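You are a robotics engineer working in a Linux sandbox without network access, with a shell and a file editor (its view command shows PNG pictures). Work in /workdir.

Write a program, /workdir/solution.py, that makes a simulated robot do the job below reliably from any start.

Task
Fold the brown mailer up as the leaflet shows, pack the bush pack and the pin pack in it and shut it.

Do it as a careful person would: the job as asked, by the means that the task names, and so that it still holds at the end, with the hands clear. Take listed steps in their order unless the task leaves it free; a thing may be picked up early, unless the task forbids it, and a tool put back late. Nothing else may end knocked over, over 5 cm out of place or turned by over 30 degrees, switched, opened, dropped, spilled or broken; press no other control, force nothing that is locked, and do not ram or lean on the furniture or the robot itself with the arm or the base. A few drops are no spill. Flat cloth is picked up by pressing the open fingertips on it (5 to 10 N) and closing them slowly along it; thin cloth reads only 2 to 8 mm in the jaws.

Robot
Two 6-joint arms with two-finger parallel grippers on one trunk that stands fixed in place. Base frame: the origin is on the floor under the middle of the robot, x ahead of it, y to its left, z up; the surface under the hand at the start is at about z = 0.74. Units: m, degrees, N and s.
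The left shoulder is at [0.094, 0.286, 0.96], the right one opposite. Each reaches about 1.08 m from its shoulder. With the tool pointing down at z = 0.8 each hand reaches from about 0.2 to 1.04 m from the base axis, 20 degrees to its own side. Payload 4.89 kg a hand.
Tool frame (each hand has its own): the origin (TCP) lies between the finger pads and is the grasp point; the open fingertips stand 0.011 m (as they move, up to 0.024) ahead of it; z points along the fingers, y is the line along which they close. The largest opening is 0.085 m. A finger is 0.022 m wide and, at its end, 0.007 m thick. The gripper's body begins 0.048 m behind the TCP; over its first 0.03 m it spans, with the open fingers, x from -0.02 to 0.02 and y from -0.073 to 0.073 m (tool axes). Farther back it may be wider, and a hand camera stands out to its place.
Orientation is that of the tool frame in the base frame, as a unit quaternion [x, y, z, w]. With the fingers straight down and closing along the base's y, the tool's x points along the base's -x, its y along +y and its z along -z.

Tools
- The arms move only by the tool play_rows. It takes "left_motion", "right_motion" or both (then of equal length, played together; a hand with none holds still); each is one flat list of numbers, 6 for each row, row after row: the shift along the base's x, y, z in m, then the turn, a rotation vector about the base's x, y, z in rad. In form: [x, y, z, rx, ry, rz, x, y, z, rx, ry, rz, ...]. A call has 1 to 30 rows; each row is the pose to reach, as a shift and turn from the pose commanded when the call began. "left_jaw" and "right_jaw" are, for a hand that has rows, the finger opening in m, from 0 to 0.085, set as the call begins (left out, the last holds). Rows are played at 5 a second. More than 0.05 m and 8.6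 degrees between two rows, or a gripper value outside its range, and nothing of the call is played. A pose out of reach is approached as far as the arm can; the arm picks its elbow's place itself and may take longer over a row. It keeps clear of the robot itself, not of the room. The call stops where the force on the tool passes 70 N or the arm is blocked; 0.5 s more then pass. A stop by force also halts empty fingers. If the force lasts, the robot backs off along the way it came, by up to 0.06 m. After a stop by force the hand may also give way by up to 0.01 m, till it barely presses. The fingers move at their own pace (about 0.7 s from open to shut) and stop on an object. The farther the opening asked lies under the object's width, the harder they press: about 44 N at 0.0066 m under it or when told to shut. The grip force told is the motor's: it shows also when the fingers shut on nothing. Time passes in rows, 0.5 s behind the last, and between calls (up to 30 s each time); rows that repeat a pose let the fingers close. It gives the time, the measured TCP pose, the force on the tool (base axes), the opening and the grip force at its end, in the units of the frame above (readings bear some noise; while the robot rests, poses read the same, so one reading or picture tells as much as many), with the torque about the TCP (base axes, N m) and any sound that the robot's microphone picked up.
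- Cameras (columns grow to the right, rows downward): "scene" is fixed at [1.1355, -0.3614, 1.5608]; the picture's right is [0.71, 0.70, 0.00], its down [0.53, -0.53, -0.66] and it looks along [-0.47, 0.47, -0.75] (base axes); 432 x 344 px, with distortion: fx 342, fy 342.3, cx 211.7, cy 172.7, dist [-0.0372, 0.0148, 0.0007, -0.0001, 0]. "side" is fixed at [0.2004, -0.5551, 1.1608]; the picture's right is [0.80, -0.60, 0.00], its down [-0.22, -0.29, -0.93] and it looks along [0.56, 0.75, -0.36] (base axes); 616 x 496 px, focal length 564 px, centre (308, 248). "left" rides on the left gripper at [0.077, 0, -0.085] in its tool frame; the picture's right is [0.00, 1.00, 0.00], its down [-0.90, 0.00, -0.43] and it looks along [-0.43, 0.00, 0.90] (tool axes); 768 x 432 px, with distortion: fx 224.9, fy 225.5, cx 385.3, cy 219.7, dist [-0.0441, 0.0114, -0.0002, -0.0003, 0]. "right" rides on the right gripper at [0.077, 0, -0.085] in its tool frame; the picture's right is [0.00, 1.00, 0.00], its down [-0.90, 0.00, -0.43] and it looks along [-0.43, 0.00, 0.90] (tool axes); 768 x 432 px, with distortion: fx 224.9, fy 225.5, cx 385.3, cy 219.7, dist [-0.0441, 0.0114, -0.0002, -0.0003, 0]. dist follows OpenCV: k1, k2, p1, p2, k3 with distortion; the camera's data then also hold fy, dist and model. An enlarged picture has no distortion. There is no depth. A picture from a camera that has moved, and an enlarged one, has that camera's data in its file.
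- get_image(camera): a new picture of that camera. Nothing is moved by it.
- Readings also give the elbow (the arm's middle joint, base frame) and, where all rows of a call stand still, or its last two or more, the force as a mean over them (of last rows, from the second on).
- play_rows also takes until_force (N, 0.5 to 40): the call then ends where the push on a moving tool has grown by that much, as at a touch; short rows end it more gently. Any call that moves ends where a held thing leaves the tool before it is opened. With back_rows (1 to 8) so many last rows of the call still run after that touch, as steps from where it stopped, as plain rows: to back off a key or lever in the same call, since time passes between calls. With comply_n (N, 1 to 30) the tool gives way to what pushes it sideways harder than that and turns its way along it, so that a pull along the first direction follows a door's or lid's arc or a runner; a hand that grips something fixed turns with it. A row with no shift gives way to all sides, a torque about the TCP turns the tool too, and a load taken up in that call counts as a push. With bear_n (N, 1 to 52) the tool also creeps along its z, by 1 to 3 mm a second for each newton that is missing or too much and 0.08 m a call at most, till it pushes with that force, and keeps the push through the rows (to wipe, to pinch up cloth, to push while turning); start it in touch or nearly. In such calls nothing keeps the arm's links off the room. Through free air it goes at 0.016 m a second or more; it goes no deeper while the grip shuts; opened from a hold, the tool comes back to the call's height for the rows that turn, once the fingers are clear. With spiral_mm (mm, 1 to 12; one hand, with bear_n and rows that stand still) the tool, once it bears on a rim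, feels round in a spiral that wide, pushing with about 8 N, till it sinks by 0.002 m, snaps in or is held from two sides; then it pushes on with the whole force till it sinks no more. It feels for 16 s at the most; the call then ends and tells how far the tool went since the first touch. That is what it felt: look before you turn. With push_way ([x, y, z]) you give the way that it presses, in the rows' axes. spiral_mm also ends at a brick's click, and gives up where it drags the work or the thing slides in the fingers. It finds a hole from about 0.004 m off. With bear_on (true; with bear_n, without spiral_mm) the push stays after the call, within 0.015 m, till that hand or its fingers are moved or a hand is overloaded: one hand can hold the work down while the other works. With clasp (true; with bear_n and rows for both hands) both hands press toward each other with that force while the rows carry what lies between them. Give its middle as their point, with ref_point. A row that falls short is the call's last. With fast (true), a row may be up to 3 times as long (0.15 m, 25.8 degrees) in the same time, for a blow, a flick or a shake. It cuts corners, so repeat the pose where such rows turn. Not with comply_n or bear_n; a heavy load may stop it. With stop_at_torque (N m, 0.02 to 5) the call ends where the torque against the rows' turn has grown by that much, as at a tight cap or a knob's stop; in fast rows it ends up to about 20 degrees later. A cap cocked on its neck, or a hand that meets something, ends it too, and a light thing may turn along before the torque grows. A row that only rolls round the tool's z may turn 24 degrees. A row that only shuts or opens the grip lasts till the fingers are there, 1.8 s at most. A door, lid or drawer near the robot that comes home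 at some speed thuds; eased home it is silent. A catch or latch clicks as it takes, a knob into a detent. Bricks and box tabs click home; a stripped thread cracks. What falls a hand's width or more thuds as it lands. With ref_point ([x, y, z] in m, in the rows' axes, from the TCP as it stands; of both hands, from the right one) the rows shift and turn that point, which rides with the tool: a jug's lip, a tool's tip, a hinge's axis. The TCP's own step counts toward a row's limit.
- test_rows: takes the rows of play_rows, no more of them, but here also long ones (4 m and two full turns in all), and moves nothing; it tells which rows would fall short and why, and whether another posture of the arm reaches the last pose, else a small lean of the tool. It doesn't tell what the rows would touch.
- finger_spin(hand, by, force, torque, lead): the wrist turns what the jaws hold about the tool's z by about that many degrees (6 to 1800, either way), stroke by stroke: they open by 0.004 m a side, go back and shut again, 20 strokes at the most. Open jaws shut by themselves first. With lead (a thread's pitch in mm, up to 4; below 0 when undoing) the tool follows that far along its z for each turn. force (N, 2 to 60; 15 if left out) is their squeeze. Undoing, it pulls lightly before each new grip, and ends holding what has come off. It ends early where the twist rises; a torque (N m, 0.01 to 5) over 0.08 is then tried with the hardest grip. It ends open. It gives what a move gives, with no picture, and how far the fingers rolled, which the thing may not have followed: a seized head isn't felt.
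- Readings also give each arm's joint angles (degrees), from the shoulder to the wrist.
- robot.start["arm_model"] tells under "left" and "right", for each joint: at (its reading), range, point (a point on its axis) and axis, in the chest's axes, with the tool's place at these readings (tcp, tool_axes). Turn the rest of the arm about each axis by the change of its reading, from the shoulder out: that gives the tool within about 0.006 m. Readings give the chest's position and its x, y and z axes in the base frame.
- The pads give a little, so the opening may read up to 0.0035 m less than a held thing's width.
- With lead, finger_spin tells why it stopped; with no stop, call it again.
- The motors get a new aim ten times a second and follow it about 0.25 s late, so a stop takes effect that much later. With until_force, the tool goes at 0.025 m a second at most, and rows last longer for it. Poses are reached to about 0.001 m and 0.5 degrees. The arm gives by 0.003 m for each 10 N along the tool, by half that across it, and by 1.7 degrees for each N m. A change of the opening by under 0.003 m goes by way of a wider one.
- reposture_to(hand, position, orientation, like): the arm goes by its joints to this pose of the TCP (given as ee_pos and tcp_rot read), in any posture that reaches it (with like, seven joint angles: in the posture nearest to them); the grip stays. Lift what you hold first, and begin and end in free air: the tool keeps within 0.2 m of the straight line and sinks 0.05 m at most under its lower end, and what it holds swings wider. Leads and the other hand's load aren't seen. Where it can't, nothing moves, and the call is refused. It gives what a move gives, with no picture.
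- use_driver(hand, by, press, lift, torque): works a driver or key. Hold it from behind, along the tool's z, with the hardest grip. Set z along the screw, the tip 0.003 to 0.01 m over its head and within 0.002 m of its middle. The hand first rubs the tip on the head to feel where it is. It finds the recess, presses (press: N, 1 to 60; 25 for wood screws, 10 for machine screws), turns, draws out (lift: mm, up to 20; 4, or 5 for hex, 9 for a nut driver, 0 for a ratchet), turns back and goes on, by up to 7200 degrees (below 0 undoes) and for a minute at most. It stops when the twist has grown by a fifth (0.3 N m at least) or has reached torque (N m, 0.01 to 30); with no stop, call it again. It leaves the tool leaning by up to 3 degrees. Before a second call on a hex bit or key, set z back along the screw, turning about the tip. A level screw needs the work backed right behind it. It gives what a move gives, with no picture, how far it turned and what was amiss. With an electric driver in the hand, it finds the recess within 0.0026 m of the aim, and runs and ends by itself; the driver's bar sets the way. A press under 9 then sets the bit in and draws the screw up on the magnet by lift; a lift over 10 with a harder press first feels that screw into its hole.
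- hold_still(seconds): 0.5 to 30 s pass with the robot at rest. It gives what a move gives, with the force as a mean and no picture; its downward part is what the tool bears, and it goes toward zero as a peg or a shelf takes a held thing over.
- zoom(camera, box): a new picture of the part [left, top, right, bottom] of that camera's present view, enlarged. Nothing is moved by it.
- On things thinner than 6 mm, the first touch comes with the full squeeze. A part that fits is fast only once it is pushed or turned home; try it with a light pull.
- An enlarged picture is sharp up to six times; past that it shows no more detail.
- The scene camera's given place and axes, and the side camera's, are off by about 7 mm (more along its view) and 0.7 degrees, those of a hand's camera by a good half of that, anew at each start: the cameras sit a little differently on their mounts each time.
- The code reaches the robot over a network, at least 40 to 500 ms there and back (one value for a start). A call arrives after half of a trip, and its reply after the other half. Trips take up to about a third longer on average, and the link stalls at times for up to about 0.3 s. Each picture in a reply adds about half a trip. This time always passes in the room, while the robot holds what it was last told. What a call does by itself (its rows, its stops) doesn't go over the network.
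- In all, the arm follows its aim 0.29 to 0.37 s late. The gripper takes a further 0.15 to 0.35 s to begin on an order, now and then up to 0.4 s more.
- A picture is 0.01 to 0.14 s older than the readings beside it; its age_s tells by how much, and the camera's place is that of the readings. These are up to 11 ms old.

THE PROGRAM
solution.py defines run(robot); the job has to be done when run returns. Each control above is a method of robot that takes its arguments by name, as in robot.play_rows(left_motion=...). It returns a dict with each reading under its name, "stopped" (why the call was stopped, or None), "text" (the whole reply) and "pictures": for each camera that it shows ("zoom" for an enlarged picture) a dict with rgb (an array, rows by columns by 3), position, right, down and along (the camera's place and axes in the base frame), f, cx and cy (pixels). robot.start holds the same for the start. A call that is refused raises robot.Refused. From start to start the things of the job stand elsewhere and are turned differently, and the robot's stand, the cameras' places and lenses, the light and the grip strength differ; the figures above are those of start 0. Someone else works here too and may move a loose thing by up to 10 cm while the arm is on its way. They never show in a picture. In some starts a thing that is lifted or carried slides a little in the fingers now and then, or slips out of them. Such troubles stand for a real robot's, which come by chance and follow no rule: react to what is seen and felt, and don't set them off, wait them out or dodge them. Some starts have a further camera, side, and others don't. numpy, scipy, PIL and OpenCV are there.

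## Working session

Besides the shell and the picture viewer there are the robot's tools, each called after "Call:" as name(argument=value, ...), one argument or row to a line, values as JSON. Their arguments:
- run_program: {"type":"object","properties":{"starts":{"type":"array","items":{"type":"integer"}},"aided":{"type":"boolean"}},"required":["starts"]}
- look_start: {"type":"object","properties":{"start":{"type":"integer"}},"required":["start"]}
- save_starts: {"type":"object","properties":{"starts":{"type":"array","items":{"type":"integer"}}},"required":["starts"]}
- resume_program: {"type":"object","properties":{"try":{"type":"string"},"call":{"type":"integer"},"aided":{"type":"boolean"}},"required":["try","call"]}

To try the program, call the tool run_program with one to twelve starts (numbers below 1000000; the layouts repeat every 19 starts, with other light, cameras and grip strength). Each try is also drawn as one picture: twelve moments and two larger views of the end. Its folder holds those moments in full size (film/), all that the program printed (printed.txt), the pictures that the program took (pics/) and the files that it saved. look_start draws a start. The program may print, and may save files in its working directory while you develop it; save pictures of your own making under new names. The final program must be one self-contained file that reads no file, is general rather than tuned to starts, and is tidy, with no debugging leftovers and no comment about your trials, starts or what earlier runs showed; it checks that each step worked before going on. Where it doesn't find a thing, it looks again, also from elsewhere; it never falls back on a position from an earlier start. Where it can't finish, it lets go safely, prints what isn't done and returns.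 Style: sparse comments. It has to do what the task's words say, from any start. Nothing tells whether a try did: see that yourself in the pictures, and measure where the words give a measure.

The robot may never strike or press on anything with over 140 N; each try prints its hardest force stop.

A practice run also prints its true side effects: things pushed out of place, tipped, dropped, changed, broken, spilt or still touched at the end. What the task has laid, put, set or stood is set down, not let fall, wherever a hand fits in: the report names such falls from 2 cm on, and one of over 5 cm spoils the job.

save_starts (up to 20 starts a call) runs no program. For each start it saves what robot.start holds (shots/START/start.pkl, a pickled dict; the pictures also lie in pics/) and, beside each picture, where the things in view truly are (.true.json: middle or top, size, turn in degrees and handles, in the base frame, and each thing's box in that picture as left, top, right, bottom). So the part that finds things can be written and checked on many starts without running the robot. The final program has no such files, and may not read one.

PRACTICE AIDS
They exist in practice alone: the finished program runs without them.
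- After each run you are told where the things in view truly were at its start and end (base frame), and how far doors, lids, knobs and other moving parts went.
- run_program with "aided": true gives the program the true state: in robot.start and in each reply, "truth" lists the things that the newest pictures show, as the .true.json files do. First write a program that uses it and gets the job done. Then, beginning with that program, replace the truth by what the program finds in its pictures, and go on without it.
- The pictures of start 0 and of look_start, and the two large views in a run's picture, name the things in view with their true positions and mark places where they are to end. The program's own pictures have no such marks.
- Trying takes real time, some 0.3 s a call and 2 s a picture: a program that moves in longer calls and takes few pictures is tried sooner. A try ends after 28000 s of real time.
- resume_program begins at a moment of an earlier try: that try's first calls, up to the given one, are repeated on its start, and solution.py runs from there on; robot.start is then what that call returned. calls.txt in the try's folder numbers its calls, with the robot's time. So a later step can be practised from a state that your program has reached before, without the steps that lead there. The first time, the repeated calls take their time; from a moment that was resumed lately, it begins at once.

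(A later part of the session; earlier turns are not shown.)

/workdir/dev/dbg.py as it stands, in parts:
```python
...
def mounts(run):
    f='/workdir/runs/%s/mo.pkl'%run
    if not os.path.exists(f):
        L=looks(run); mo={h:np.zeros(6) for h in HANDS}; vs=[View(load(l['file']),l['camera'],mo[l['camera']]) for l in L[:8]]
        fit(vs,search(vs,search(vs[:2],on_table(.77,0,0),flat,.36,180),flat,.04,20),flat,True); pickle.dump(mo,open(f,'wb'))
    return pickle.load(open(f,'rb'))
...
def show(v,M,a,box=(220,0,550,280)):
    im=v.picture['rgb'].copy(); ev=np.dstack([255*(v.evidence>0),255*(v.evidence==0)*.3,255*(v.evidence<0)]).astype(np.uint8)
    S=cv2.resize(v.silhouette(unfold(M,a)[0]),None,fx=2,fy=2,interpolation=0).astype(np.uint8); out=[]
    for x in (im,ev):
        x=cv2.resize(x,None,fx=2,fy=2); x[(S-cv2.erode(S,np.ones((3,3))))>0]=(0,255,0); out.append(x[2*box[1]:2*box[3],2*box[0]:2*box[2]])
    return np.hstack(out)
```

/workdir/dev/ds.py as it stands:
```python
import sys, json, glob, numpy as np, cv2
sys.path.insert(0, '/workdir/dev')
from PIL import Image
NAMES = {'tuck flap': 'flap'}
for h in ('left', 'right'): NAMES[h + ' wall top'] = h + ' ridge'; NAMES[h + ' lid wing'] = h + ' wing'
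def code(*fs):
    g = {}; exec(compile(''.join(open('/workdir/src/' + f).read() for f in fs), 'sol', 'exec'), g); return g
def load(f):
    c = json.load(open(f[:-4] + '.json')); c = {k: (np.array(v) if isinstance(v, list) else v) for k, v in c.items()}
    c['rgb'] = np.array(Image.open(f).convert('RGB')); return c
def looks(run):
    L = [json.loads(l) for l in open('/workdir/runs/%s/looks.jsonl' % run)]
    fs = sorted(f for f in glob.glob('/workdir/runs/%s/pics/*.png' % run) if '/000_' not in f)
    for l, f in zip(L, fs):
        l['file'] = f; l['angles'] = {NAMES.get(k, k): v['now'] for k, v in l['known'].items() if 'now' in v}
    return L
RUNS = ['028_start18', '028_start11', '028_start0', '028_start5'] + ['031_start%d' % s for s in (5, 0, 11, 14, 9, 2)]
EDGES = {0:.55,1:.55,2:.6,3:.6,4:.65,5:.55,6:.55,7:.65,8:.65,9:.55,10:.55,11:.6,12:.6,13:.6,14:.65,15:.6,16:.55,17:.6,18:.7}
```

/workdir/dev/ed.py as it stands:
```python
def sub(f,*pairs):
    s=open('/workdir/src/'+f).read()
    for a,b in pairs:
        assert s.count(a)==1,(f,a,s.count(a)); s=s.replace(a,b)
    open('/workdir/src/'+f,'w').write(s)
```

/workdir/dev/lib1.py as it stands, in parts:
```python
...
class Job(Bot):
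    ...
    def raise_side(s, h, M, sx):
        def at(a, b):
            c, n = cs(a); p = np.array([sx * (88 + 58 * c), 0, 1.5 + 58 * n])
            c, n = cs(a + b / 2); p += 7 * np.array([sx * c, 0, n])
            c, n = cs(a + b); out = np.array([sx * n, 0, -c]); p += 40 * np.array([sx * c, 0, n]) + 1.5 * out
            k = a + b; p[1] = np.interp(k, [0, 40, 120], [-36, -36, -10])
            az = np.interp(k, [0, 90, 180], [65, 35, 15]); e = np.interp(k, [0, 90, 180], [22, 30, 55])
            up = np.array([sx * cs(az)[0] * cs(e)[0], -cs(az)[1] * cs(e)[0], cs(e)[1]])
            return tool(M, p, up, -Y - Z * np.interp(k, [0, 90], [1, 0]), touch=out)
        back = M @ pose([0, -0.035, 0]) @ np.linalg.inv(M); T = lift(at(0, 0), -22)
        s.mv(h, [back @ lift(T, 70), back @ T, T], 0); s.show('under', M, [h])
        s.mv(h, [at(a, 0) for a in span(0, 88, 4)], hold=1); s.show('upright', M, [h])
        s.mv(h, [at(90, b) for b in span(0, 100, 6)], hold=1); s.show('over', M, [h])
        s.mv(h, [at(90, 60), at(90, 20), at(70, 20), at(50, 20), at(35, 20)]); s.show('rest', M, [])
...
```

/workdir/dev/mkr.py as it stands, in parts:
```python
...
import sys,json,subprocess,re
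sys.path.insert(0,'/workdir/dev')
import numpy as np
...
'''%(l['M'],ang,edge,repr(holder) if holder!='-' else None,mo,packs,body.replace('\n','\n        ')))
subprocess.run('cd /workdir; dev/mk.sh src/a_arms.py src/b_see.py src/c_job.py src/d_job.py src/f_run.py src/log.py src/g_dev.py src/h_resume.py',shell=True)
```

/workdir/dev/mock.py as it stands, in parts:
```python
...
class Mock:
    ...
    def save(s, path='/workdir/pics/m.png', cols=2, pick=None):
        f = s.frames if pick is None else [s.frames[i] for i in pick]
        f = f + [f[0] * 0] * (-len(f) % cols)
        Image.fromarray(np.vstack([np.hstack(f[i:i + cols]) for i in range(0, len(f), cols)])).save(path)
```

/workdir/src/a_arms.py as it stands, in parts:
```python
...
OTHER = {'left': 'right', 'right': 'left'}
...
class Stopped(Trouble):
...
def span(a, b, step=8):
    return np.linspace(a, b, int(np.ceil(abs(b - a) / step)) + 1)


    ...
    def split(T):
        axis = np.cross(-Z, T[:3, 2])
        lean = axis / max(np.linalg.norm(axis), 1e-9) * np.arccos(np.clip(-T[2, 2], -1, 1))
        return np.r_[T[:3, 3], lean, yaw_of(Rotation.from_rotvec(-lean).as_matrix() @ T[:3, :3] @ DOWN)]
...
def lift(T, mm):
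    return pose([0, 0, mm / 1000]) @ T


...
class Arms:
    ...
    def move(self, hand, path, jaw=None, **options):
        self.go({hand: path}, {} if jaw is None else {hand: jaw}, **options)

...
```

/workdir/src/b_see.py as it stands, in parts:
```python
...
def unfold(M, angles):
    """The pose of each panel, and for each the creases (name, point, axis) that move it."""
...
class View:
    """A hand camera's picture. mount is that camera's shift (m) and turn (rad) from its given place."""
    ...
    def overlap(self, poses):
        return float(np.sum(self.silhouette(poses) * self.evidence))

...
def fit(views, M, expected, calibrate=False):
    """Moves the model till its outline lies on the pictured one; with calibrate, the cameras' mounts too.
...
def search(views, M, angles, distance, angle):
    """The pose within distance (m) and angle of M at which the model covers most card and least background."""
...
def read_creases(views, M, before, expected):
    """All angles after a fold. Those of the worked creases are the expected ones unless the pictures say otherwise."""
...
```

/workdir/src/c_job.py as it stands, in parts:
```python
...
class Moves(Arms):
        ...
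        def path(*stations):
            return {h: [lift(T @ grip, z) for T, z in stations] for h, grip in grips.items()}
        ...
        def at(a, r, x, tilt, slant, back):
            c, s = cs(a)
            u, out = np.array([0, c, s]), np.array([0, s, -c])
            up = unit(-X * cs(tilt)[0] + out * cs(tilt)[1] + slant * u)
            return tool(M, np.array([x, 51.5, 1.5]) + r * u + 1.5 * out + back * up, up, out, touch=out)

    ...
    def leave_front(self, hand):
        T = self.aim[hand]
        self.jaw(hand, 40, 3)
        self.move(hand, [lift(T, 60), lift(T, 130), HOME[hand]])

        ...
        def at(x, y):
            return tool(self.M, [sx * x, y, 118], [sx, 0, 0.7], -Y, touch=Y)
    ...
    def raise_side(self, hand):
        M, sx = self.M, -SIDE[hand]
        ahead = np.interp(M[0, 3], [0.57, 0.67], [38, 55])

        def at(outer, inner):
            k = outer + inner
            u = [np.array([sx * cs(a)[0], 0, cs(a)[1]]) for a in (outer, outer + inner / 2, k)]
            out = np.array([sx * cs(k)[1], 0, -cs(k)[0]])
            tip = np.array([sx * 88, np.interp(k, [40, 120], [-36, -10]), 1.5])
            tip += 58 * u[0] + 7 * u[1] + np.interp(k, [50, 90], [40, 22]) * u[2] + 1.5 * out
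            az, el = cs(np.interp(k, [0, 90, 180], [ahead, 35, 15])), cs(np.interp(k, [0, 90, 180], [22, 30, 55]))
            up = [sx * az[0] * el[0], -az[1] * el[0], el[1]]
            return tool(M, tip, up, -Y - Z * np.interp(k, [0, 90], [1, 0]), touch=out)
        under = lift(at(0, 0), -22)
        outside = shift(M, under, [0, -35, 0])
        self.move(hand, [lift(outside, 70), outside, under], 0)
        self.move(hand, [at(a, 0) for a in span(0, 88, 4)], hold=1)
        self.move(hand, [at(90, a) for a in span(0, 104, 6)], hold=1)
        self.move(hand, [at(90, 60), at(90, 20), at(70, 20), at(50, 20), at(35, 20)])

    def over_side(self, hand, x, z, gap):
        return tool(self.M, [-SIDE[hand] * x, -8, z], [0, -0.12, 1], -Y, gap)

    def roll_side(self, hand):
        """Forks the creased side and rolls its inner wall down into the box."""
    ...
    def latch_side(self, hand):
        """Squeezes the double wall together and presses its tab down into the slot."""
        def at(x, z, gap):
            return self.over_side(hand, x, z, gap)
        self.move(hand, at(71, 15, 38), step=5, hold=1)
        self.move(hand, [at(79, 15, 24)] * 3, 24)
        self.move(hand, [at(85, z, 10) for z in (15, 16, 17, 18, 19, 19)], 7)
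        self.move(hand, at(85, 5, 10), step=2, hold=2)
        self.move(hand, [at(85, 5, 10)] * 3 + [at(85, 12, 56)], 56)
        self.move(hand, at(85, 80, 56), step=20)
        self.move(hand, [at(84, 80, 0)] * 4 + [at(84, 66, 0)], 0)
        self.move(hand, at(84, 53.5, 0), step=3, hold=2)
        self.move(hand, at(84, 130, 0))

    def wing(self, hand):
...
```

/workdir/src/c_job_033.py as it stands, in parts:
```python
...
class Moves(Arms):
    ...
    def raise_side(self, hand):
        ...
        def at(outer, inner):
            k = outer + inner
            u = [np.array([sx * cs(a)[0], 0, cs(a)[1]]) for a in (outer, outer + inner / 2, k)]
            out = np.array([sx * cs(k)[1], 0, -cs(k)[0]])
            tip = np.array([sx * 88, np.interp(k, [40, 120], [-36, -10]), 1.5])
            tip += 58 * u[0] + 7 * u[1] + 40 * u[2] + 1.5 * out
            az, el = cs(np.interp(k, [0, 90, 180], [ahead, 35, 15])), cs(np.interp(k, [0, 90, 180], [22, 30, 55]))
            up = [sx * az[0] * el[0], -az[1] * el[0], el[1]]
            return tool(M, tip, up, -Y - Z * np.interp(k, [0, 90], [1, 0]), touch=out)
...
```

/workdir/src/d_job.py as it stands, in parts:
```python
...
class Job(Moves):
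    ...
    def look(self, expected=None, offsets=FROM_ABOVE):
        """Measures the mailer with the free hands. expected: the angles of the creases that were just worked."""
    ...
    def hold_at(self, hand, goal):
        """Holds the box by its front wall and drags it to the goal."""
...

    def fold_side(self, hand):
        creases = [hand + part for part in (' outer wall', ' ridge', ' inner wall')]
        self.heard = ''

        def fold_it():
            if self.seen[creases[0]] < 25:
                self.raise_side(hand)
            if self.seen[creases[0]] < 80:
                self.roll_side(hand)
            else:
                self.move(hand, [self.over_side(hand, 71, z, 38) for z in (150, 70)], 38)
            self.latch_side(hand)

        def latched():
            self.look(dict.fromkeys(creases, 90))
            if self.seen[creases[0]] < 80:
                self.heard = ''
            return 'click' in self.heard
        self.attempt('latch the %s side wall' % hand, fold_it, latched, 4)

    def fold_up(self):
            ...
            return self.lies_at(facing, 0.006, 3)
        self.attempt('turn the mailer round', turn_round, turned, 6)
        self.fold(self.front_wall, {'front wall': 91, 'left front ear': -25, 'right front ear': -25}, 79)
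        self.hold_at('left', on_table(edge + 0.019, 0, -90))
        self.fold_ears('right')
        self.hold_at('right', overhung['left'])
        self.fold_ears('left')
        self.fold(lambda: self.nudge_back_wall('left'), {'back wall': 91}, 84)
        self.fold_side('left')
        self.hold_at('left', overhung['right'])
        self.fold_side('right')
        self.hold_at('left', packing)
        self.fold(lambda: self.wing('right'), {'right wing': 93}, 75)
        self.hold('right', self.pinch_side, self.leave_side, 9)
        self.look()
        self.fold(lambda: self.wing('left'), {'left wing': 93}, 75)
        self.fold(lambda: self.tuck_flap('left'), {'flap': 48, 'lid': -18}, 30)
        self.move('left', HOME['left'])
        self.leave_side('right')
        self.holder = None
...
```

```bash
cd /workdir; for r in runs/031* runs/032_start21[36] runs/033*; do echo -n "$r: "; grep -E "raise_side|roll_side|drag" $r/log.txt | python3 -c "
import sys,re
o=[];t='?';n=0
for l in sys.stdin:
    a=dict(re.findall(r'(\w+)=(-?\d+)',l)); m=re.search(r' t(\d+)',l); t=m.group(1) if m else t
    if 'drag' in l:
        F=re.search(r' F(\S+)',l).group(1).split(','); p=re.search(r' p(\S+)',l).group(1).split(','); o.append('| drag z%s Fz%s fw%s'%(p[2],F[2],a.get('fw'))); n=0
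    else:
        n+=1
        if n in (3,7): o.append('fw%s bw%s t%s'%(a.get('fw'),a.get('bw'),t))
print(' '.join(o))
"; done; python3 dev/lg.py 033_start234 122 150 v
```

```text
runs/031_start0: | drag z58.7 Fz0.9 fw90 | drag z59.5 Fz-1.2 fw89 fw89 bw90 t1 fw89 bw89 t1 | drag z58.9 Fz0.4 fw89 fw89 bwNone t1 fw89 bwNone t1 | drag z59.6 Fz-0.5 fw90
runs/031_start11: | drag z59.4 Fz1.6 fw92 | drag z60.0 Fz0.7 fw91 fw91 bw88 t1 fw90 bw87 t1 | drag z60.5 Fz-0.4 fw91 fw90 bwNone t0 fw90 bwNone t0 | drag z61.1 Fz4.3 fw91
runs/031_start14: | drag z57.6 Fz0.5 fw90 | drag z57.8 Fz-0.3 fw90 fw90 bw89 t1 fw90 bw89 t0 | drag z58.3 Fz0.1 fw90 fw90 bwNone t1 fw90 bwNone t0 | drag z59.7 Fz-1.1 fw89
runs/031_start2: | drag z59.4 Fz0.1 fw90 | drag z58.8 Fz0.1 fw90 fw90 bw90 t1 fw90 bw90 t0 | drag z57.7 Fz-0.2 fw90 fw90 bwNone t1 fw90 bwNone t0 | drag z59.3 Fz-1.3 fw90
runs/031_start5: | drag z59.0 Fz0.9 fw90 | drag z58.1 Fz-0.6 fw90 fw90 bw89 t0 fw90 bw88 t0 | drag z59.4 Fz-0.9 fw90 fw90 bwNone t0 fw90 bwNone t0 | drag z59.3 Fz-0.6 fw90
runs/031_start9: | drag z58.5 Fz0.1 fw90 | drag z58.5 Fz-0.1 fw90 fw90 bw90 t0 fw90 bw90 t0 | drag z58.7 Fz0.1 fw90 fw90 bwNone t0 fw90 bwNone t0 | drag z58.3 Fz-1.5 fw90
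runs/032_start213: | drag z58.8 Fz-0.3 fw90 | drag z59.9 Fz0.0 fw90 fw90 bw89 t0 fw90 bw88 t0 | drag z59.2 Fz1.0 fw90 fw90 bwNone t0 fw90 bwNone t0 | drag z58.7 Fz0.4 fw90
runs/032_start216: | drag z56.8 Fz0.2 fw89 | drag z58.3 Fz-0.2 fw89 fw89 bw90 t1 fw89 bw90 t1 | drag z60.5 Fz0.2 fw90 fw90 bwNone t0 fw90 bwNone t0 | drag z59.7 Fz0.4 fw90
runs/033_start229: | drag z59.8 Fz-0.2 fw89 | drag z58.2 Fz0.8 fw91 fw91 bw88 t1 fw90 bw88 t0 | drag z59.4 Fz-1.0 fw90 fw90 bwNone t0 fw90 bwNone t0 | drag z59.6 Fz0.5 fw90
runs/033_start231: | drag z59.5 Fz0.9 fw91 | drag z58.7 Fz0.0 fw90 fw91 bw86 t0 fw90 bw86 t0 | drag z58.3 Fz-0.6 fw90 fw90 bwNone t0 fw90 bwNone t0 | drag z58.7 Fz-0.3 fw90
runs/033_start234: | drag z59.0 Fz-0.2 fw90 | drag z59.9 Fz0.9 fw91 fw91 bw89 t2 fw92 bw88 t2
runs/033_start238: | drag z58.6 Fz0.9 fw90 | drag z58.2 Fz0.7 fw90 fw90 bw88 t0 fw90 bw88 t0 | drag z58.9 Fz1.2 fw90 fw90 bwNone t1 fw90 bwNone t0 | drag z58.8 Fz-0.6 fw90
runs/033_start240: | drag z59.8 Fz0.7 fw91 | drag z59.4 Fz-0.5 fw90 fw90 bw88 t1 fw90 bw88 t0 | drag z59.9 Fz2.6 fw90 fw91 bwNone t1 fw91 bwNone t1 | drag z61.0 Fz-0.8 fw91
runs/033_start241: | drag z58.0 Fz-0.1 fw90 | drag z60.0 Fz0.7 fw90 fw90 bw88 t0 fw90 bw88 t0 | drag z60.8 Fz2.2 fw90 fw90 bwNone t0 fw90 bwNone t0 | drag z60.9 Fz4.3 fw90
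runs/033_start243: | drag z58.9 Fz0.2 fw89 | drag z59.2 Fz0.4 fw88 fw89 bw90 t1 fw89 bw89 t1 | drag z60.9 Fz0.5 fw89 fw90 bwNone t1 fw90 bwNone t1 | drag z59.4 Fz4.8 fw90
runs/033_start244: | drag z59.6 Fz-0.2 fw89 | drag z60.0 Fz0.7 fw89 fw90 bw89 t0 fw89 bw89 t0 | drag z59.2 Fz2.3 fw90 fw91 bwNone t1 fw91 bwNone t1 | drag z59.2 Fz4.8 fw91
122 photograph*get_ lbe=-24 lfe=-19 rbe=-24 rfe=-19  
122 # look 0.625,-0.000,-90.2 err 0.1,0.1,-0.2 q 0.97 bw=93/88 fw=89/89 lfe=-19/-19 rfe=-19/-19
123 hold bw=88 fw=90  r p399,-73,290 F0,-0,0 g84.8 
124 pinch_front   l p-56,-52,104 F-0,0,-0 g40.1 
125 pinch_front   l p-57,-51,59 F1,-1,-1 g40.1 
126 pinch_front  bro[.626,.0,.742] -90 l p-57,-51,59 F-0,0,-1 g2.5 
127 drag  bro[.569,.0,.742] -90 l p-57,-108,59 F-0,-1,-0 g2.5 
128 photograph   r p129,-16,272 F-0,0,0 g84.8 
129 photograph*get_   
129 # look 0.569,0.000,-90.3 err -0.1,-0.3,-0.3 q 0.99 bw=93/87 fw=89/87
130 ear bw=86  r p119,95,42 F0,-1,1 g0.1 
131 ear bw=84 rbe=150 bro[.57,.0,.742] -90 r p74,21,30 F0,-0,0 g0.1 
132 ear*hold   l p-57,-51,59 F-0,2,1 g3.0 r p74,21,30 F0,-1,1 g0.1 
133 ear rbe=88 bro[.569,-.001,.742] -90 r p169,22,122 F0,0,0 g0.1 
134 ear  bro[.569,.0,.742] -90 r p118,-96,39 F0,-0,0 g0.1 
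135 ear rfe=157  r p75,-25,31 F0,1,0 g0.1 
136 ear*hold   l p-57,-51,59 F-1,1,-0 g3.0 r p75,-25,31 F1,0,-0 g0.1 
137 ear rfe=92  r p168,-25,121 F-1,-0,-0 g0.1 
138 photograph   r p128,-16,274 F-0,-0,-0 g85.2 
139 photograph*get_   
139 # look 0.569,0.000,-90.2 err -0.5,0.2,-0.2 q 1.00 bw=93/84 fw=89/87 rbe=90/90 rfe=90/90
140 hold   l p-56,-52,59 F-1,-0,0 g3.0 
141 pinch_front   r p55,-51,106 F-0,0,-0 g40.8 
142 pinch_front   r p56,-52,61 F0,-1,0 g40.2 
143 pinch_front  bro[.569,-.001,.742] -90 r p56,-52,61 F0,1,-1 g2.8 
144 leave_front   l p-56,-52,59 F-0,-1,-0 g39.9 
145 leave_front   l p-402,-21,291 F0,1,0 g39.9 
146 drag  bro[.569,-.082,.742] -90 t1 r p138,-51,60 F0,-0,1 g2.8 
147 photograph   l p-129,-19,273 F1,-0,0 g84.8 
148 photograph*get_   
148 # look 0.569,-0.083,-90.0 err 0.6,0.3,0.0 q 0.94 bw=93/84 fw=89/87
149 ear   l p-117,94,40 F1,-0,0 g0.0 
150 ear lbe=152 bro[.57,-.082,.742] -91 t1 l p-74,21,29 F-2,-0,0 g0.0 
```

```bash
cd /workdir; python3 - <<'E'
import sys; sys.path.insert(0,'/workdir/dev')
from ed import sub
sub('c_job.py',("np.interp(k, [50, 90], [40, 22]) * u[2]","40 * u[2]"),("span(0, 104, 6)]","span(0, 100, 6)]"),
("""        self.move(hand, at(85, 80, 56), step=20)
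        self.move(hand, [at(84, 80, 0)] * 4 + [at(84, 66, 0)], 0)
        self.move(hand, at(84, 53.5, 0), step=3, hold=2)
        self.move(hand, at(84, 130, 0))
""","""        self.move(hand, [at(85, 80, 56), at(85, 130, 56)], step=20)

    def press_ridge(self, hand):
        self.move(hand, [self.over_side(hand, 84, z, 0) for z in (130, 66)], 0)
        self.move(hand, self.over_side(hand, 84, 53.5, 0), step=3, hold=2)
        self.move(hand, self.over_side(hand, 84, 130, 0))
"""))
sub('d_job.py',("""    def fold_side(self, hand):
        creases = [hand + part for part in (' outer wall', ' ridge', ' inner wall')]
        self.heard = ''

        def fold_it():
            if self.seen[creases[0]] < 25:
                self.raise_side(hand)
            if self.seen[creases[0]] < 80:
                self.roll_side(hand)
            else:
                self.move(hand, [self.over_side(hand, 71, z, 38) for z in (150, 70)], 38)
            self.latch_side(hand)

        def latched():
            self.look(dict.fromkeys(creases, 90))
            if self.seen[creases[0]] < 80:
                self.heard = ''
            return 'click' in self.heard
""","""    def fold_side(self, hand, goal):
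        wall, other = hand + ' outer wall', OTHER[hand]
        folded = dict.fromkeys((wall, hand + ' ridge', hand + ' inner wall'), 90)

        def fold_it():
            self.heard = ''
            if self.holder != other:
                self.hold_at(other, goal)
            # A front wall that sags over the table's edge leans in and catches the ridge.
            self.move(other, lift(self.aim[other], 2))
            if self.seen[wall] < 25:
                self.raise_side(hand)
            if self.seen[wall] < 80:
                self.roll_side(hand)
            else:
                self.move(hand, [self.over_side(hand, 71, z, 38) for z in (150, 70)], 38)
            self.latch_side(hand)

        def stands():
            try:
                self.look(folded)
            except Trouble:
                self.holder = None
                self.leave_front(other)
                self.look(folded)
            return self.seen[wall] > 80

        def latched():
            if stands():
                self.press_ridge(hand)
                return stands() and 'click' in self.heard
"""),("""        self.fold_side('left')
        self.hold_at('left', overhung['right'])
        self.fold_side('right')
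""","""        self.fold_side('left', overhung['left'])
        self.fold_side('right', overhung['right'])
"""))
E
python3 dev/mkr.py 033_start234 164 right "self.fold_side('left', self.M)"
```

```text
(no output)
```

Call:
resume_program(
  try="033_start234",
  call=164,
  aided=true,
)

```text
start 234: the program ran to its end; ended at 425 s after 22 calls; force stops 0; side effects: spares box front is still touched; picture: runs/036_start234/film.png
truly, at the start (base frame, m): brown mailer middle [0.71, 0.037, 0.741], turned 128.0 degrees; bush pack middle [0.682, 0.317, 0.748], turned -108.0 degrees; brown mailer inside top [0.706, 0.034, 0.743], turned 128.0 degrees; pin pack middle [0.822, -0.2, 0.748], turned 179.0 degrees; brown mailer left lid wing middle [0.644, -0.139, 0.741], turned to 0.0 degrees (shut 90.0, open 0.0); brown mailer tuck flap middle [0.525, -0.108, 0.741], turned to -0.0 degrees (shut 90.0, open 0.0); brown mailer left back ear middle [0.713, -0.097, 0.741], turned to 0.0 degrees (shut 90.0, open 0.0); brown mailer lid middle [0.584, -0.062, 0.741], turned to -0.0 degrees (shut 90.0, open 0.0); brown mailer back wall middle [0.646, -0.013, 0.741], turned to -0.0 degrees (shut 90.0, open 0.0); brown mailer left wall top middle [0.802, -0.081, 0.741], turned to -0.0 degrees (shut 90.0, open 0.0); brown mailer left inner wall middle [0.821, -0.106, 0.741], turned to -0.0 degrees (shut 90.0, open 0.0); brown mailer left outer wall middle [0.782, -0.056, 0.741], turned to -0.0 degrees (shut 90.0, open 0.0); brown mailer right inner wall middle [0.598, 0.18, 0.741], turned to 0.0 degrees (shut 90.0, open 0.0); brown mailer right front ear middle [0.706, 0.17, 0.741], turned to -0.0 degrees (shut 90.0, open 0.0); brown mailer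 right lid wing middle [0.523, 0.016, 0.741], turned to 0.0 degrees (shut 90.0, open 0.0); brown mailer right wall top middle [0.617, 0.155, 0.741], turned to -0.0 degrees (shut 90.0, open 0.0)
truly, at the end (base frame, m): brown mailer middle [0.568, -0.083, 0.742], turned -90.0 degrees; bush pack middle [0.729, 0.376, 0.748], turned -109.0 degrees; brown mailer inside top [0.572, -0.083, 0.744], turned -90.0 degrees; brown mailer right front ear middle [0.539, -0.166, 0.77], turned to 93.8 degrees (shut 90.0, open 0.0); brown mailer front wall middle [0.517, -0.083, 0.771], turned to 90.1 degrees (shut 90.0, open 0.0); brown mailer right back ear middle [0.598, -0.168, 0.77], turned to 87.8 degrees (shut 90.0, open 0.0); brown mailer right outer wall middle [0.568, -0.2, 0.742], turned to 0.6 degrees (shut 90.0, open 0.0); brown mailer back wall middle [0.621, -0.083, 0.771], turned to 87.5 degrees (shut 90.0, open 0.0); brown mailer right wall top middle [0.568, -0.233, 0.742], turned to -0.1 degrees (shut 90.0, open 0.0); brown mailer right lid wing middle [0.624, -0.181, 0.85], turned to 0.1 degrees (shut 90.0, open 0.0); brown mailer lid middle [0.624, -0.083, 0.85], turned to 1.1 degrees (shut 90.0, open 0.0); brown mailer left front ear middle [0.539, 0.002, 0.77], turned to 89.4 degrees (shut 90.0, open 0.0); brown mailer left inner wall middle [0.568, -0.001, 0.772], turned to 84.4 degrees (shut 90.0, open 0.0); brown mailer left wall top middle [0.568, 0.002, 0.8], turned to 94.9 degrees (shut 90.0, open 0.0); brown mailer right inner wall middle [0.568, -0.264, 0.743], turned to 0.0 degrees (shut 90.0, open 0.0); brown mailer left outer wall middle [0.568, 0.006, 0.772], turned to 89.5 degrees (shut 90.0, open 0.0)
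truly, parts that move: brown mailer left lid wing turns from 90 (shut) to 0 (open) degrees: 0 at the start, 0 to 1.5 on the way, 1.4 at the end; brown mailer tuck flap turns from 90 (shut) to 0 (open) degrees: -0 at the start, -0 to 1.2 on the way, 1.1 at the end; brown mailer left back ear turns from 90 (shut) to 0 (open) degrees: 0 at the start, 0 to 89.7 on the way, 89.4 at the end; brown mailer lid turns from 90 (shut) to 0 (open) degrees: -0 at the start, -0 to 1.3 on the way, 1.1 at the end; brown mailer back wall turns from 90 (shut) to 0 (open) degrees: -0 at the start, -0 to 89.5 on the way, 87.5 at the end; brown mailer left wall top turns from 90 (shut) to 0 (open) degrees: -0 at the start, -0.1 to 99.1 on the way, 94.9 at the end; brown mailer left inner wall turns from 90 (shut) to 0 (open) degrees: -0 at the start, -0 to 108.5 on the way, 84.4 at the end; brown mailer left outer wall turns from 90 (shut) to 0 (open) degrees: -0 at the start, -0 to 90.3 on the way, 89.5 at the end
```

```bash
cd /workdir; python3 dev/lg.py 036_start234 0 190 v
```

```text
1 fold_it bw=89 fw=90 lbe=89 lfe=88 rbe=88 rfe=94 bro[.568,-.084,.742] -90 t1 pin[.831,-.375,.748] 178 bus[.729,.376,.748] -109 r p55,-52,62 F0,0,1 g3.0 
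2 raise_side  bro[.568,-.084,.742] -90 l p-213,-50,-25 F0,-0,1 g0.3 
3 raise_side liw=5 llw=2 low=82 lwt=5 bro[.569,-.084,.742] -90 t1 l p-118,-23,117 F-0,0,0 g0.3 
4 raise_side lfe=90 liw=12 low=90 lwt=81 bro[.568,-.084,.742] -90 l p-52,-7,84 F-1,2,2 g0.3 
5 raise_side lfe=88 liw=2 low=48 lwt=40  l p-186,-45,75 F1,0,1 g0.3 
6 roll_side low=67 lwt=43  l p-139,-9,56 F-0,-0,0 g38.0 
7 roll_side lfe=90 low=90 lwt=54  l p-93,-10,80 F-0,-0,1 g38.0 
8 roll_side liw=9 lwt=99  l p-72,-10,74 F-0,-1,2 g38.0 
9 latch_side liw=49  l p-71,-10,38 F-0,-0,1 g38.0 
10 latch_side liw=79 lwt=84 bro[.568,-.082,.742] -90 l p-78,-10,40 F2,-0,1 g24.1 LEFT 
11 latch_side liw=77 lwt=87  l p-79,-11,39 F0,-0,0 g23.7 
12 latch_side liw=108 lwt=72 bro[.568,-.082,.744] -90 t1 l p-85,-12,42 F1,1,-3 g9.4 
13 latch_side liw=100 lwt=81 bro[.568,-.083,.742] -90 l p-85,-11,36 F-2,-4,15 g9.4 e0,-0,7 heard: click
14 latch_side liw=98  l p-86,-10,31 F-0,-0,-0 g55.7 
15 latch_side   l p-85,-10,149 F0,-1,-0 g55.7 
16 photograph  bro[.568,-.082,.742] -90 l p-130,-15,273 F0,-0,0 g84.5 
17 photograph*get_  bro[.568,-.083,.742] -90 
17 # look 0.568,-0.083,-90.0 err -0.5,0.1,-0.0 q 0.95 bw=91/87 fw=89/89 low=90/90 lr=90/90 liw=90/90
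18 press_ridge   l p-82,-13,89 F1,0,0 g0.0 
19 press_ridge liw=84 lwt=95  l p-82,-12,85 F0,-4,19 g0.0 e2,-1,8 
20 press_ridge   l p-82,-12,153 F-1,1,-0 g0.0 
21 photograph   l p-128,-15,272 F-1,-0,-0 g85.1 
22 photograph*get_   
22 # look 0.568,-0.083,-90.1 err -0.3,-0.1,-0.1 q 0.95 bw=91/87 fw=89/89 low=90/90 lr=90/90 liw=90/90
```

```bash
cd /workdir; python3 - <<'E'
import sys; sys.path.insert(0,'/workdir/dev')
from ed import sub
sub('d_job.py',("""        def fold_it():
            self.heard = ''
            if self.holder != other:""","""        def fold_it():
            if self.holder != other:"""),("""            if self.seen[wall] < 80:
                self.roll_side(hand)""","""            if self.seen[wall] < 80:
                self.heard = ''
                self.roll_side(hand)"""))
E
for r in runs/032_start21[36] runs/033*; do echo $r $(grep -E "# look.* f=" $r/log.txt | sed -E 's/ look \S+ err \S+//; s/bw=\S+ fw=\S+//' ); done; grep -B3 -E "# look.* f=-" runs/033_start231/log.txt | cut -c1-250
```

```text
runs/032_start213 235 # q 0.93 f=48/48 l=-17/-17 286 # q 0.90 l=2/2 f=41/41 309 # q 0.95 l=86/86 f=89/89
runs/032_start216 237 # q 0.92 f=50/50 l=-19/-19 294 # q 0.91 l=3/3 f=43/43 316 # q 0.89 l=86/86 f=89/89
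runs/033_start229 245 # q 0.93 f=49/49 l=-18/-18 320 # q 0.93 l=3/3 f=41/41 343 # q 0.97 l=87/87 f=90/90
runs/033_start231 238 # q 0.81 f=-15/-15 l=-19/-19 246 # q 0.94 f=58/58 l=-25/-25 297 # q 0.95 l=4/4 f=50/50 319 # q 0.93 l=88/88 f=88/88
runs/033_start234
runs/033_start238 267 # q 0.95 f=50/50 l=-19/-19 318 # q 0.92 l=3/3 f=42/42 341 # q 0.96 l=88/88 f=88/88
runs/033_start240 275 # q 0.93 f=49/49 l=-18/-18 325 # q 0.92 l=3/3 f=41/41 348 # q 0.94 l=86/86 f=89/89
runs/033_start241 245 # q 0.94 f=50/50 l=-20/-20 296 # q 0.94 l=3/3 f=41/41 319 # q 0.89 l=88/88 f=88/88
runs/033_start243 237 # q 0.92 f=50/50 l=-18/-18 288 # q 0.90 l=3/3 f=43/43 311 # q 0.94 l=88/88 f=88/88
runs/033_start244 267 # q 0.93 f=50/50 l=-19/-19 318 # q 0.90 l=3/3 f=42/42 341 # q 0.97 l=86/86 f=90/90
236 555s fold_up/tuck_flap: bw=85 fw=90 liw=86 llw=95 l=-19 rbe=89 rfe=89 riw=86 rlw=92 row=90 rwt=94 tf=49 |l p-15.6,55.0,239.3 F-1.1,0.7,-0.1 g30.0 e-0.6,-0.3,-0.1 
237 559s look/photograph: bw=85 fw=90 lfe=89 liw=86 lwt=93 l=-19 rbe=89 rfe=89 riw=86 rlw=92 row=90 rwt=94 |l p-128.9,-14.4,272.1 F-0.1,-0.6,-0.2 g85.2 e0.3,1.0,0.0 
238 -1s look/photograph*get_: bw=85 fw=90 lfe=89 liw=86 lwt=93 l=-19 rbe=89 rfe=89 riw=86 rlw=92 row=90 rwt=94 
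238 # look 0.710,0.080,-89.8 err -0.2,0.2,0.2 q 0.81 bw=89/84 fw=89/87 f=-15/-15 l=-19/-19
```

```bash
cd /workdir/dev; cat > k4.py <<'E'
from dbg import *
rows=[]
for run,call in (('033_start231',238),('033_start238',267)):
    vs,M,a=at(run,call); v=vs[-1]
    rows.append(show(v,M,a,(220,0,550,230)))
    print([(b,int(v.overlap(unfold(M,{**a,'flap':b})[0]))) for b in range(-32,70,8)])
Image.fromarray(np.vstack(rows)).save('../pics/s.png')
E
python3 k4.py
```

```text
[(-32, 18410), (-24, 18453), (-16, 18511), (-8, 18523), (0, 18496), (8, 18461), (16, 18405), (24, 18335), (32, 18318), (40, 18289), (48, 18303), (56, 17842), (64, 17190)]
[(-32, 17987), (-24, 17977), (-16, 18017), (-8, 18057), (0, 18119), (8, 18193), (16, 18290), (24, 18441), (32, 18642), (40, 18903), (48, 19281), (56, 18967), (64, 18312)]
```

View /workdir/pics/s.png

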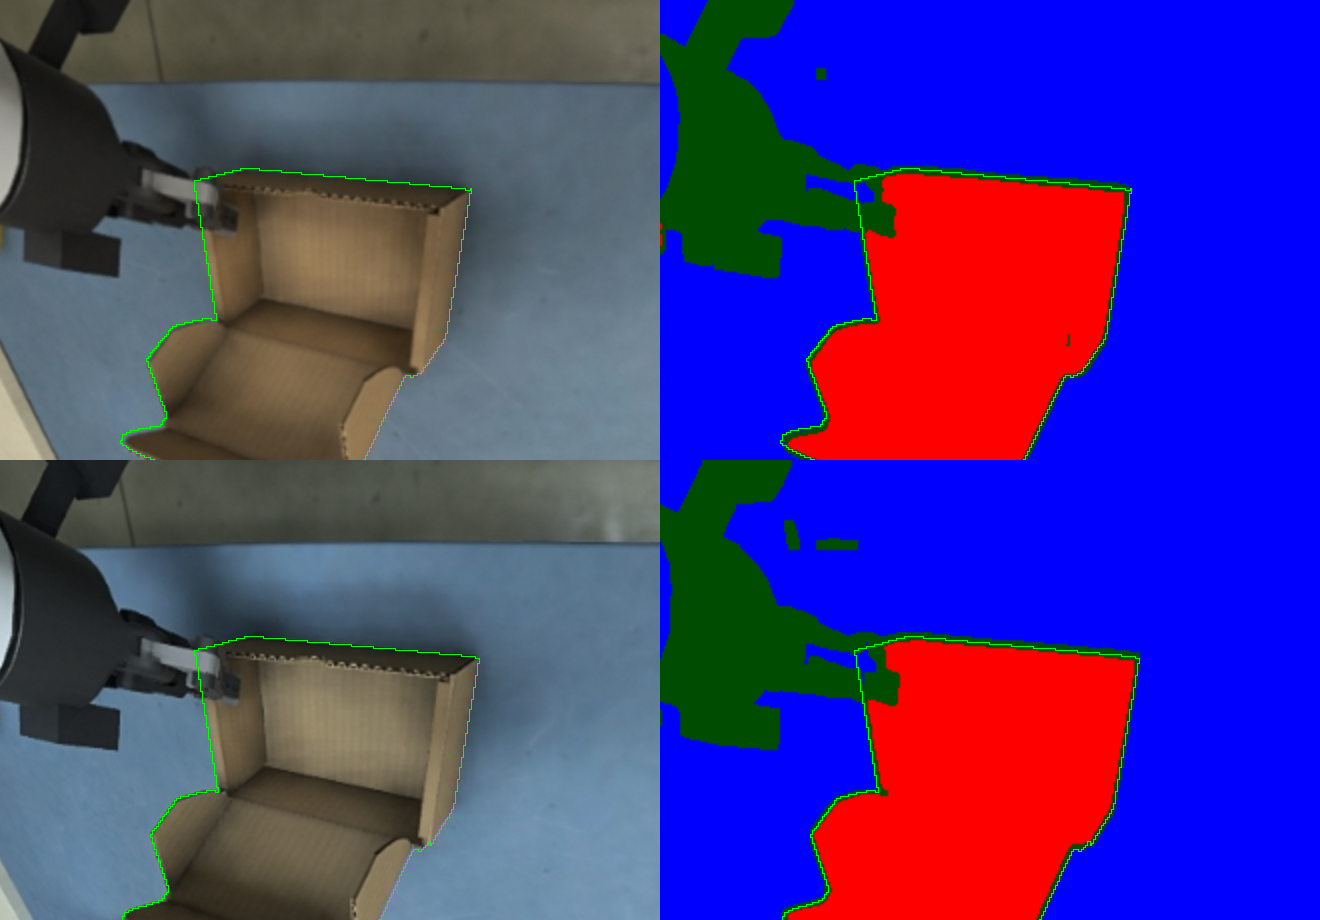

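```bash
cd /workdir/dev; sed -i 's/(220,0,550,230)/(220,190,550,370)/' k4.py; python3 k4.py >/dev/null
```

```text
(no output)
```

View /workdir/pics/s.png

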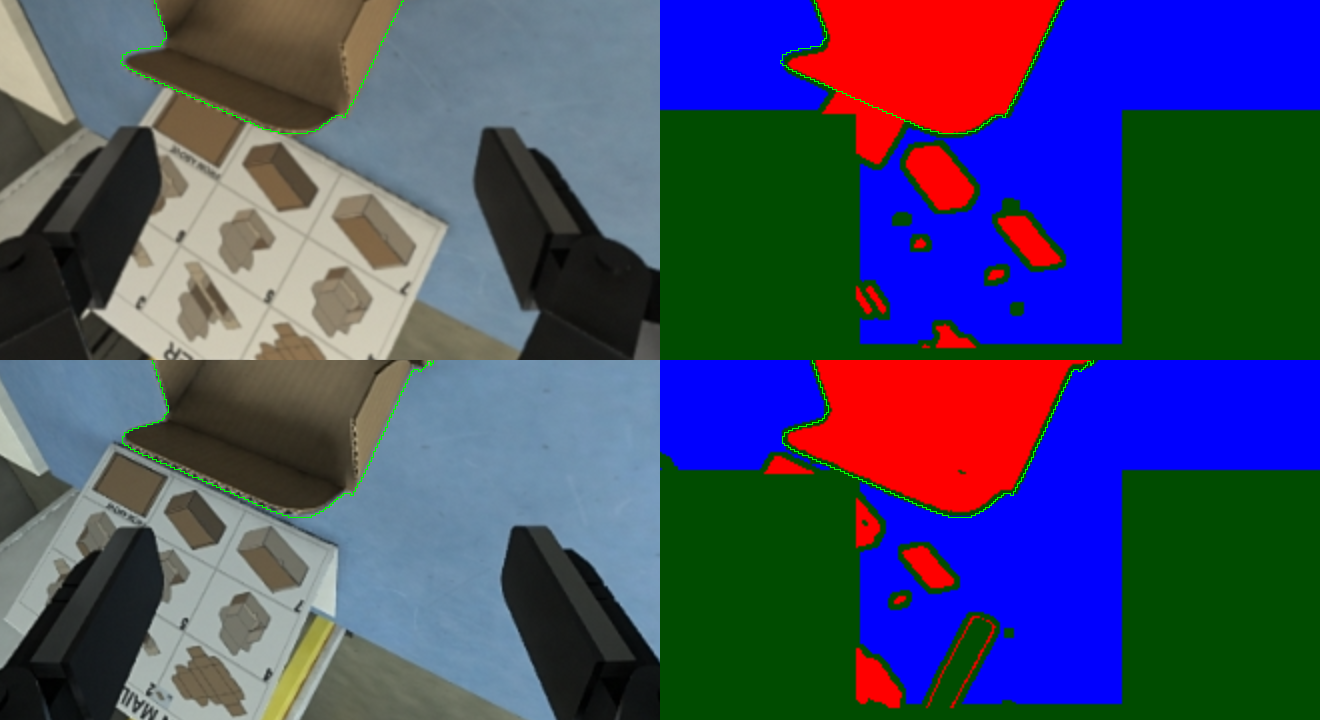

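```bash
cd /workdir/dev; cat > k5.py <<'E'
from dbg import *
import sys
EXP=[{'back wall':91,'left back ear':-25,'right back ear':-25},{'front wall':91,'left front ear':-25,'right front ear':-25},{'right back ear':90,'right front ear':90},{'left back ear':90,'left front ear':90},
 dict.fromkeys(['left outer wall','left ridge','left inner wall'],90),dict.fromkeys(['right outer wall','right ridge','right inner wall'],90),{'right wing':93},{'left wing':93},{'flap':48,'lid':-18}]
for run in sys.argv[1:]:
    raw=[json.loads(l) for l in open('/workdir/runs/%s/looks.jsonl'%run)]; L=looks(run); mo=mounts(run); G=[]
    for r,l in zip(raw,L):
        if not r['where'].startswith('look'): continue
        if G and G[-1][-1][0]['call']==r['call']-1: G[-1].append((r,l))
        else: G.append([(r,l)])
    out=[]
    for ex in EXP:
        k=next(iter(ex)); i=next((i for i in range(len(G)-1) if abs(G[i+1][0][0]['angles'][k]-ex[k])<20),None)
        if i is None: continue
        if run=='033_start231' and k=='flap': i-=1
        before=G[i][0][0]['angles'] if not (run=='033_start231' and k=='flap') else {**G[i][0][0]['angles'],'flap':0,'lid':0}
        s=''.join(w[0] for w in k.split())
        for g in (G[i],G[i-1]):
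            vs=[View(load(l['file']),l['camera'],mo[l['camera']]) for r,l in g]; M0=np.array(g[0][0]['M']) if g is G[i] else np.array(G[i][0][0]['M'])
            hoped={**before,**ex}; M,seen0,s0=fit(vs,M0,hoped); a=read_creases(vs,M,before,ex); M,seen,s1=fit(vs,M,a)
            s+=' %.2f/%.2f(%d)'%(s0,s1,a[k])
        out.append(s)
    print(run[-3:],' | '.join(out),flush=True)
E
(python3 k5.py 033_start229 033_start231 033_start238 033_start240 > /tmp/a.txt 2>&1 & python3 k5.py 033_start241 033_start243 033_start244 032_start213 032_start216 > /tmp/b.txt 2>&1; wait); cat /tmp/a.txt /tmp/b.txt
```

```text
229 bw 0.98/0.98(91) 0.24/0.89(0) | fw 0.97/0.97(91) 0.69/0.97(0) | rbe 0.98/0.98(90) 0.88/0.98(-24) | lbe 0.96/0.96(90) 0.83/0.96(-32) | low 0.93/0.93(90) 0.77/0.96(0) | row 0.99/0.98(90) 0.81/0.99(0) | rw 0.99/0.99(93) 0.85/0.99(-8) | lw 0.94/0.94(93) 0.81/0.94(0) | f 0.93/0.93(32) 0.91/0.94(-8)
231 bw 0.96/0.96(88) 0.26/0.89(0) | fw 0.96/0.97(91) 0.68/0.95(0) | rbe 0.98/0.98(90) 0.90/1.00(-24) | lbe 0.99/0.99(90) 0.87/0.98(-24) | low 0.95/0.95(90) 0.79/0.99(0) | row 0.99/0.99(90) 0.83/1.00(0) | rw 0.99/0.99(93) 0.84/0.97(-8) | lw 0.92/0.92(93) 0.80/0.92(0) | f 0.92/0.81(-16) 0.91/0.92(0)
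238 bw 0.97/0.97(91) 0.26/0.93(0) | fw 0.97/0.97(91) 0.69/0.99(0) | rbe 0.98/0.98(90) 0.89/0.97(-24) | lbe 0.98/0.98(90) 0.86/0.97(-32) | low 0.92/0.96(90) 0.75/0.98(0) | row 0.95/0.95(90) 0.79/0.96(0) | rw 1.00/1.00(93) 0.84/0.99(-8) | lw 0.95/0.95(93) 0.81/0.93(0) | f 0.94/0.95(32) 0.91/0.95(-8)
240 bw 0.98/0.98(91) 0.29/0.97(0) | fw 0.97/0.97(91) 0.69/0.99(0) | rbe 0.99/0.99(90) 0.89/0.99(-32) | lbe 0.97/0.97(90) 0.86/0.97(-32) | low 0.93/0.93(90) 0.79/0.96(0) | row 0.97/0.97(90) 0.81/0.99(0) | rw 0.97/0.97(93) 0.77/0.92(-16) | lw 0.93/0.93(93) 0.82/0.94(-8) | f 0.93/0.93(32) 0.92/0.93(0)
241 bw 0.98/0.98(91) 0.24/0.91(0) | fw 0.97/0.97(91) 0.68/0.97(0) | rbe 1.00/1.00(90) 0.88/0.99(-24) | lbe 0.97/0.97(90) 0.87/0.98(-32) | low 0.98/0.98(90) 0.79/0.98(0) | row 1.00/1.00(90) 0.83/1.00(0) | rw 0.99/0.99(93) 0.84/0.97(-8) | lw 0.93/0.93(93) 0.81/0.93(0) | f 0.94/0.94(40) 0.90/0.93(0)
243 bw 0.97/0.97(91) 0.24/0.89(0) | fw 0.97/0.96(91) 0.68/0.97(0) | rbe 0.99/0.99(90) 0.89/1.00(-24) | lbe 0.97/0.97(90) 0.84/0.95(-32) | low 0.96/0.96(90) 0.76/0.95(0) | row 1.00/1.00(90) 0.84/1.00(0) | rw 1.00/1.00(93) 0.85/1.00(-8) | lw 0.93/0.93(93) 0.80/0.93(0) | f 0.91/0.92(32) 0.90/0.93(-8)
244 bw 0.96/0.96(91) 0.25/0.91(0) | fw 0.97/0.97(91) 0.69/0.95(0) | rbe 0.99/0.99(90) 0.88/0.99(-32) | lbe 0.98/0.98(90) 0.89/0.99(-32) | low 0.97/0.97(90) 0.80/1.00(0) | row 0.99/0.98(90) 0.81/0.99(0) | rw 0.97/0.97(93) 0.83/0.97(0) | lw 0.93/0.93(93) 0.81/0.93(-8) | f 0.94/0.93(32) 0.90/0.93(-8)
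213 bw 0.96/0.96(91) 0.23/0.89(0) | fw 0.97/0.97(91) 0.98/0.98(91) | rbe 1.00/1.00(90) 0.89/0.99(-32) | lbe 0.98/0.98(90) 0.88/0.99(-32) | low 0.95/0.95(90) 0.80/0.97(0) | row 0.99/0.99(90) 0.81/1.00(0) | rw 1.00/1.00(93) 0.84/0.99(-8) | lw 0.94/0.94(93) 0.82/0.94(-8) | f 0.93/0.93(32) 0.92/0.94(0)
216 bw 0.97/0.97(91) 0.25/0.86(0) | fw 0.97/0.97(91) 0.69/0.91(0) | rbe 0.97/0.97(90) 0.89/0.99(-32) | lbe 0.97/0.97(90) 0.88/0.98(-32) | low 0.97/0.97(90) 0.80/0.97(0) | row 0.99/0.99(90) 0.83/0.96(0) | rw 0.97/0.97(93) 0.84/1.00(-8) | lw 0.93/0.93(93) 0.81/0.92(-8) | f 0.92/0.92(32) 0.90/0.93(-8)
```

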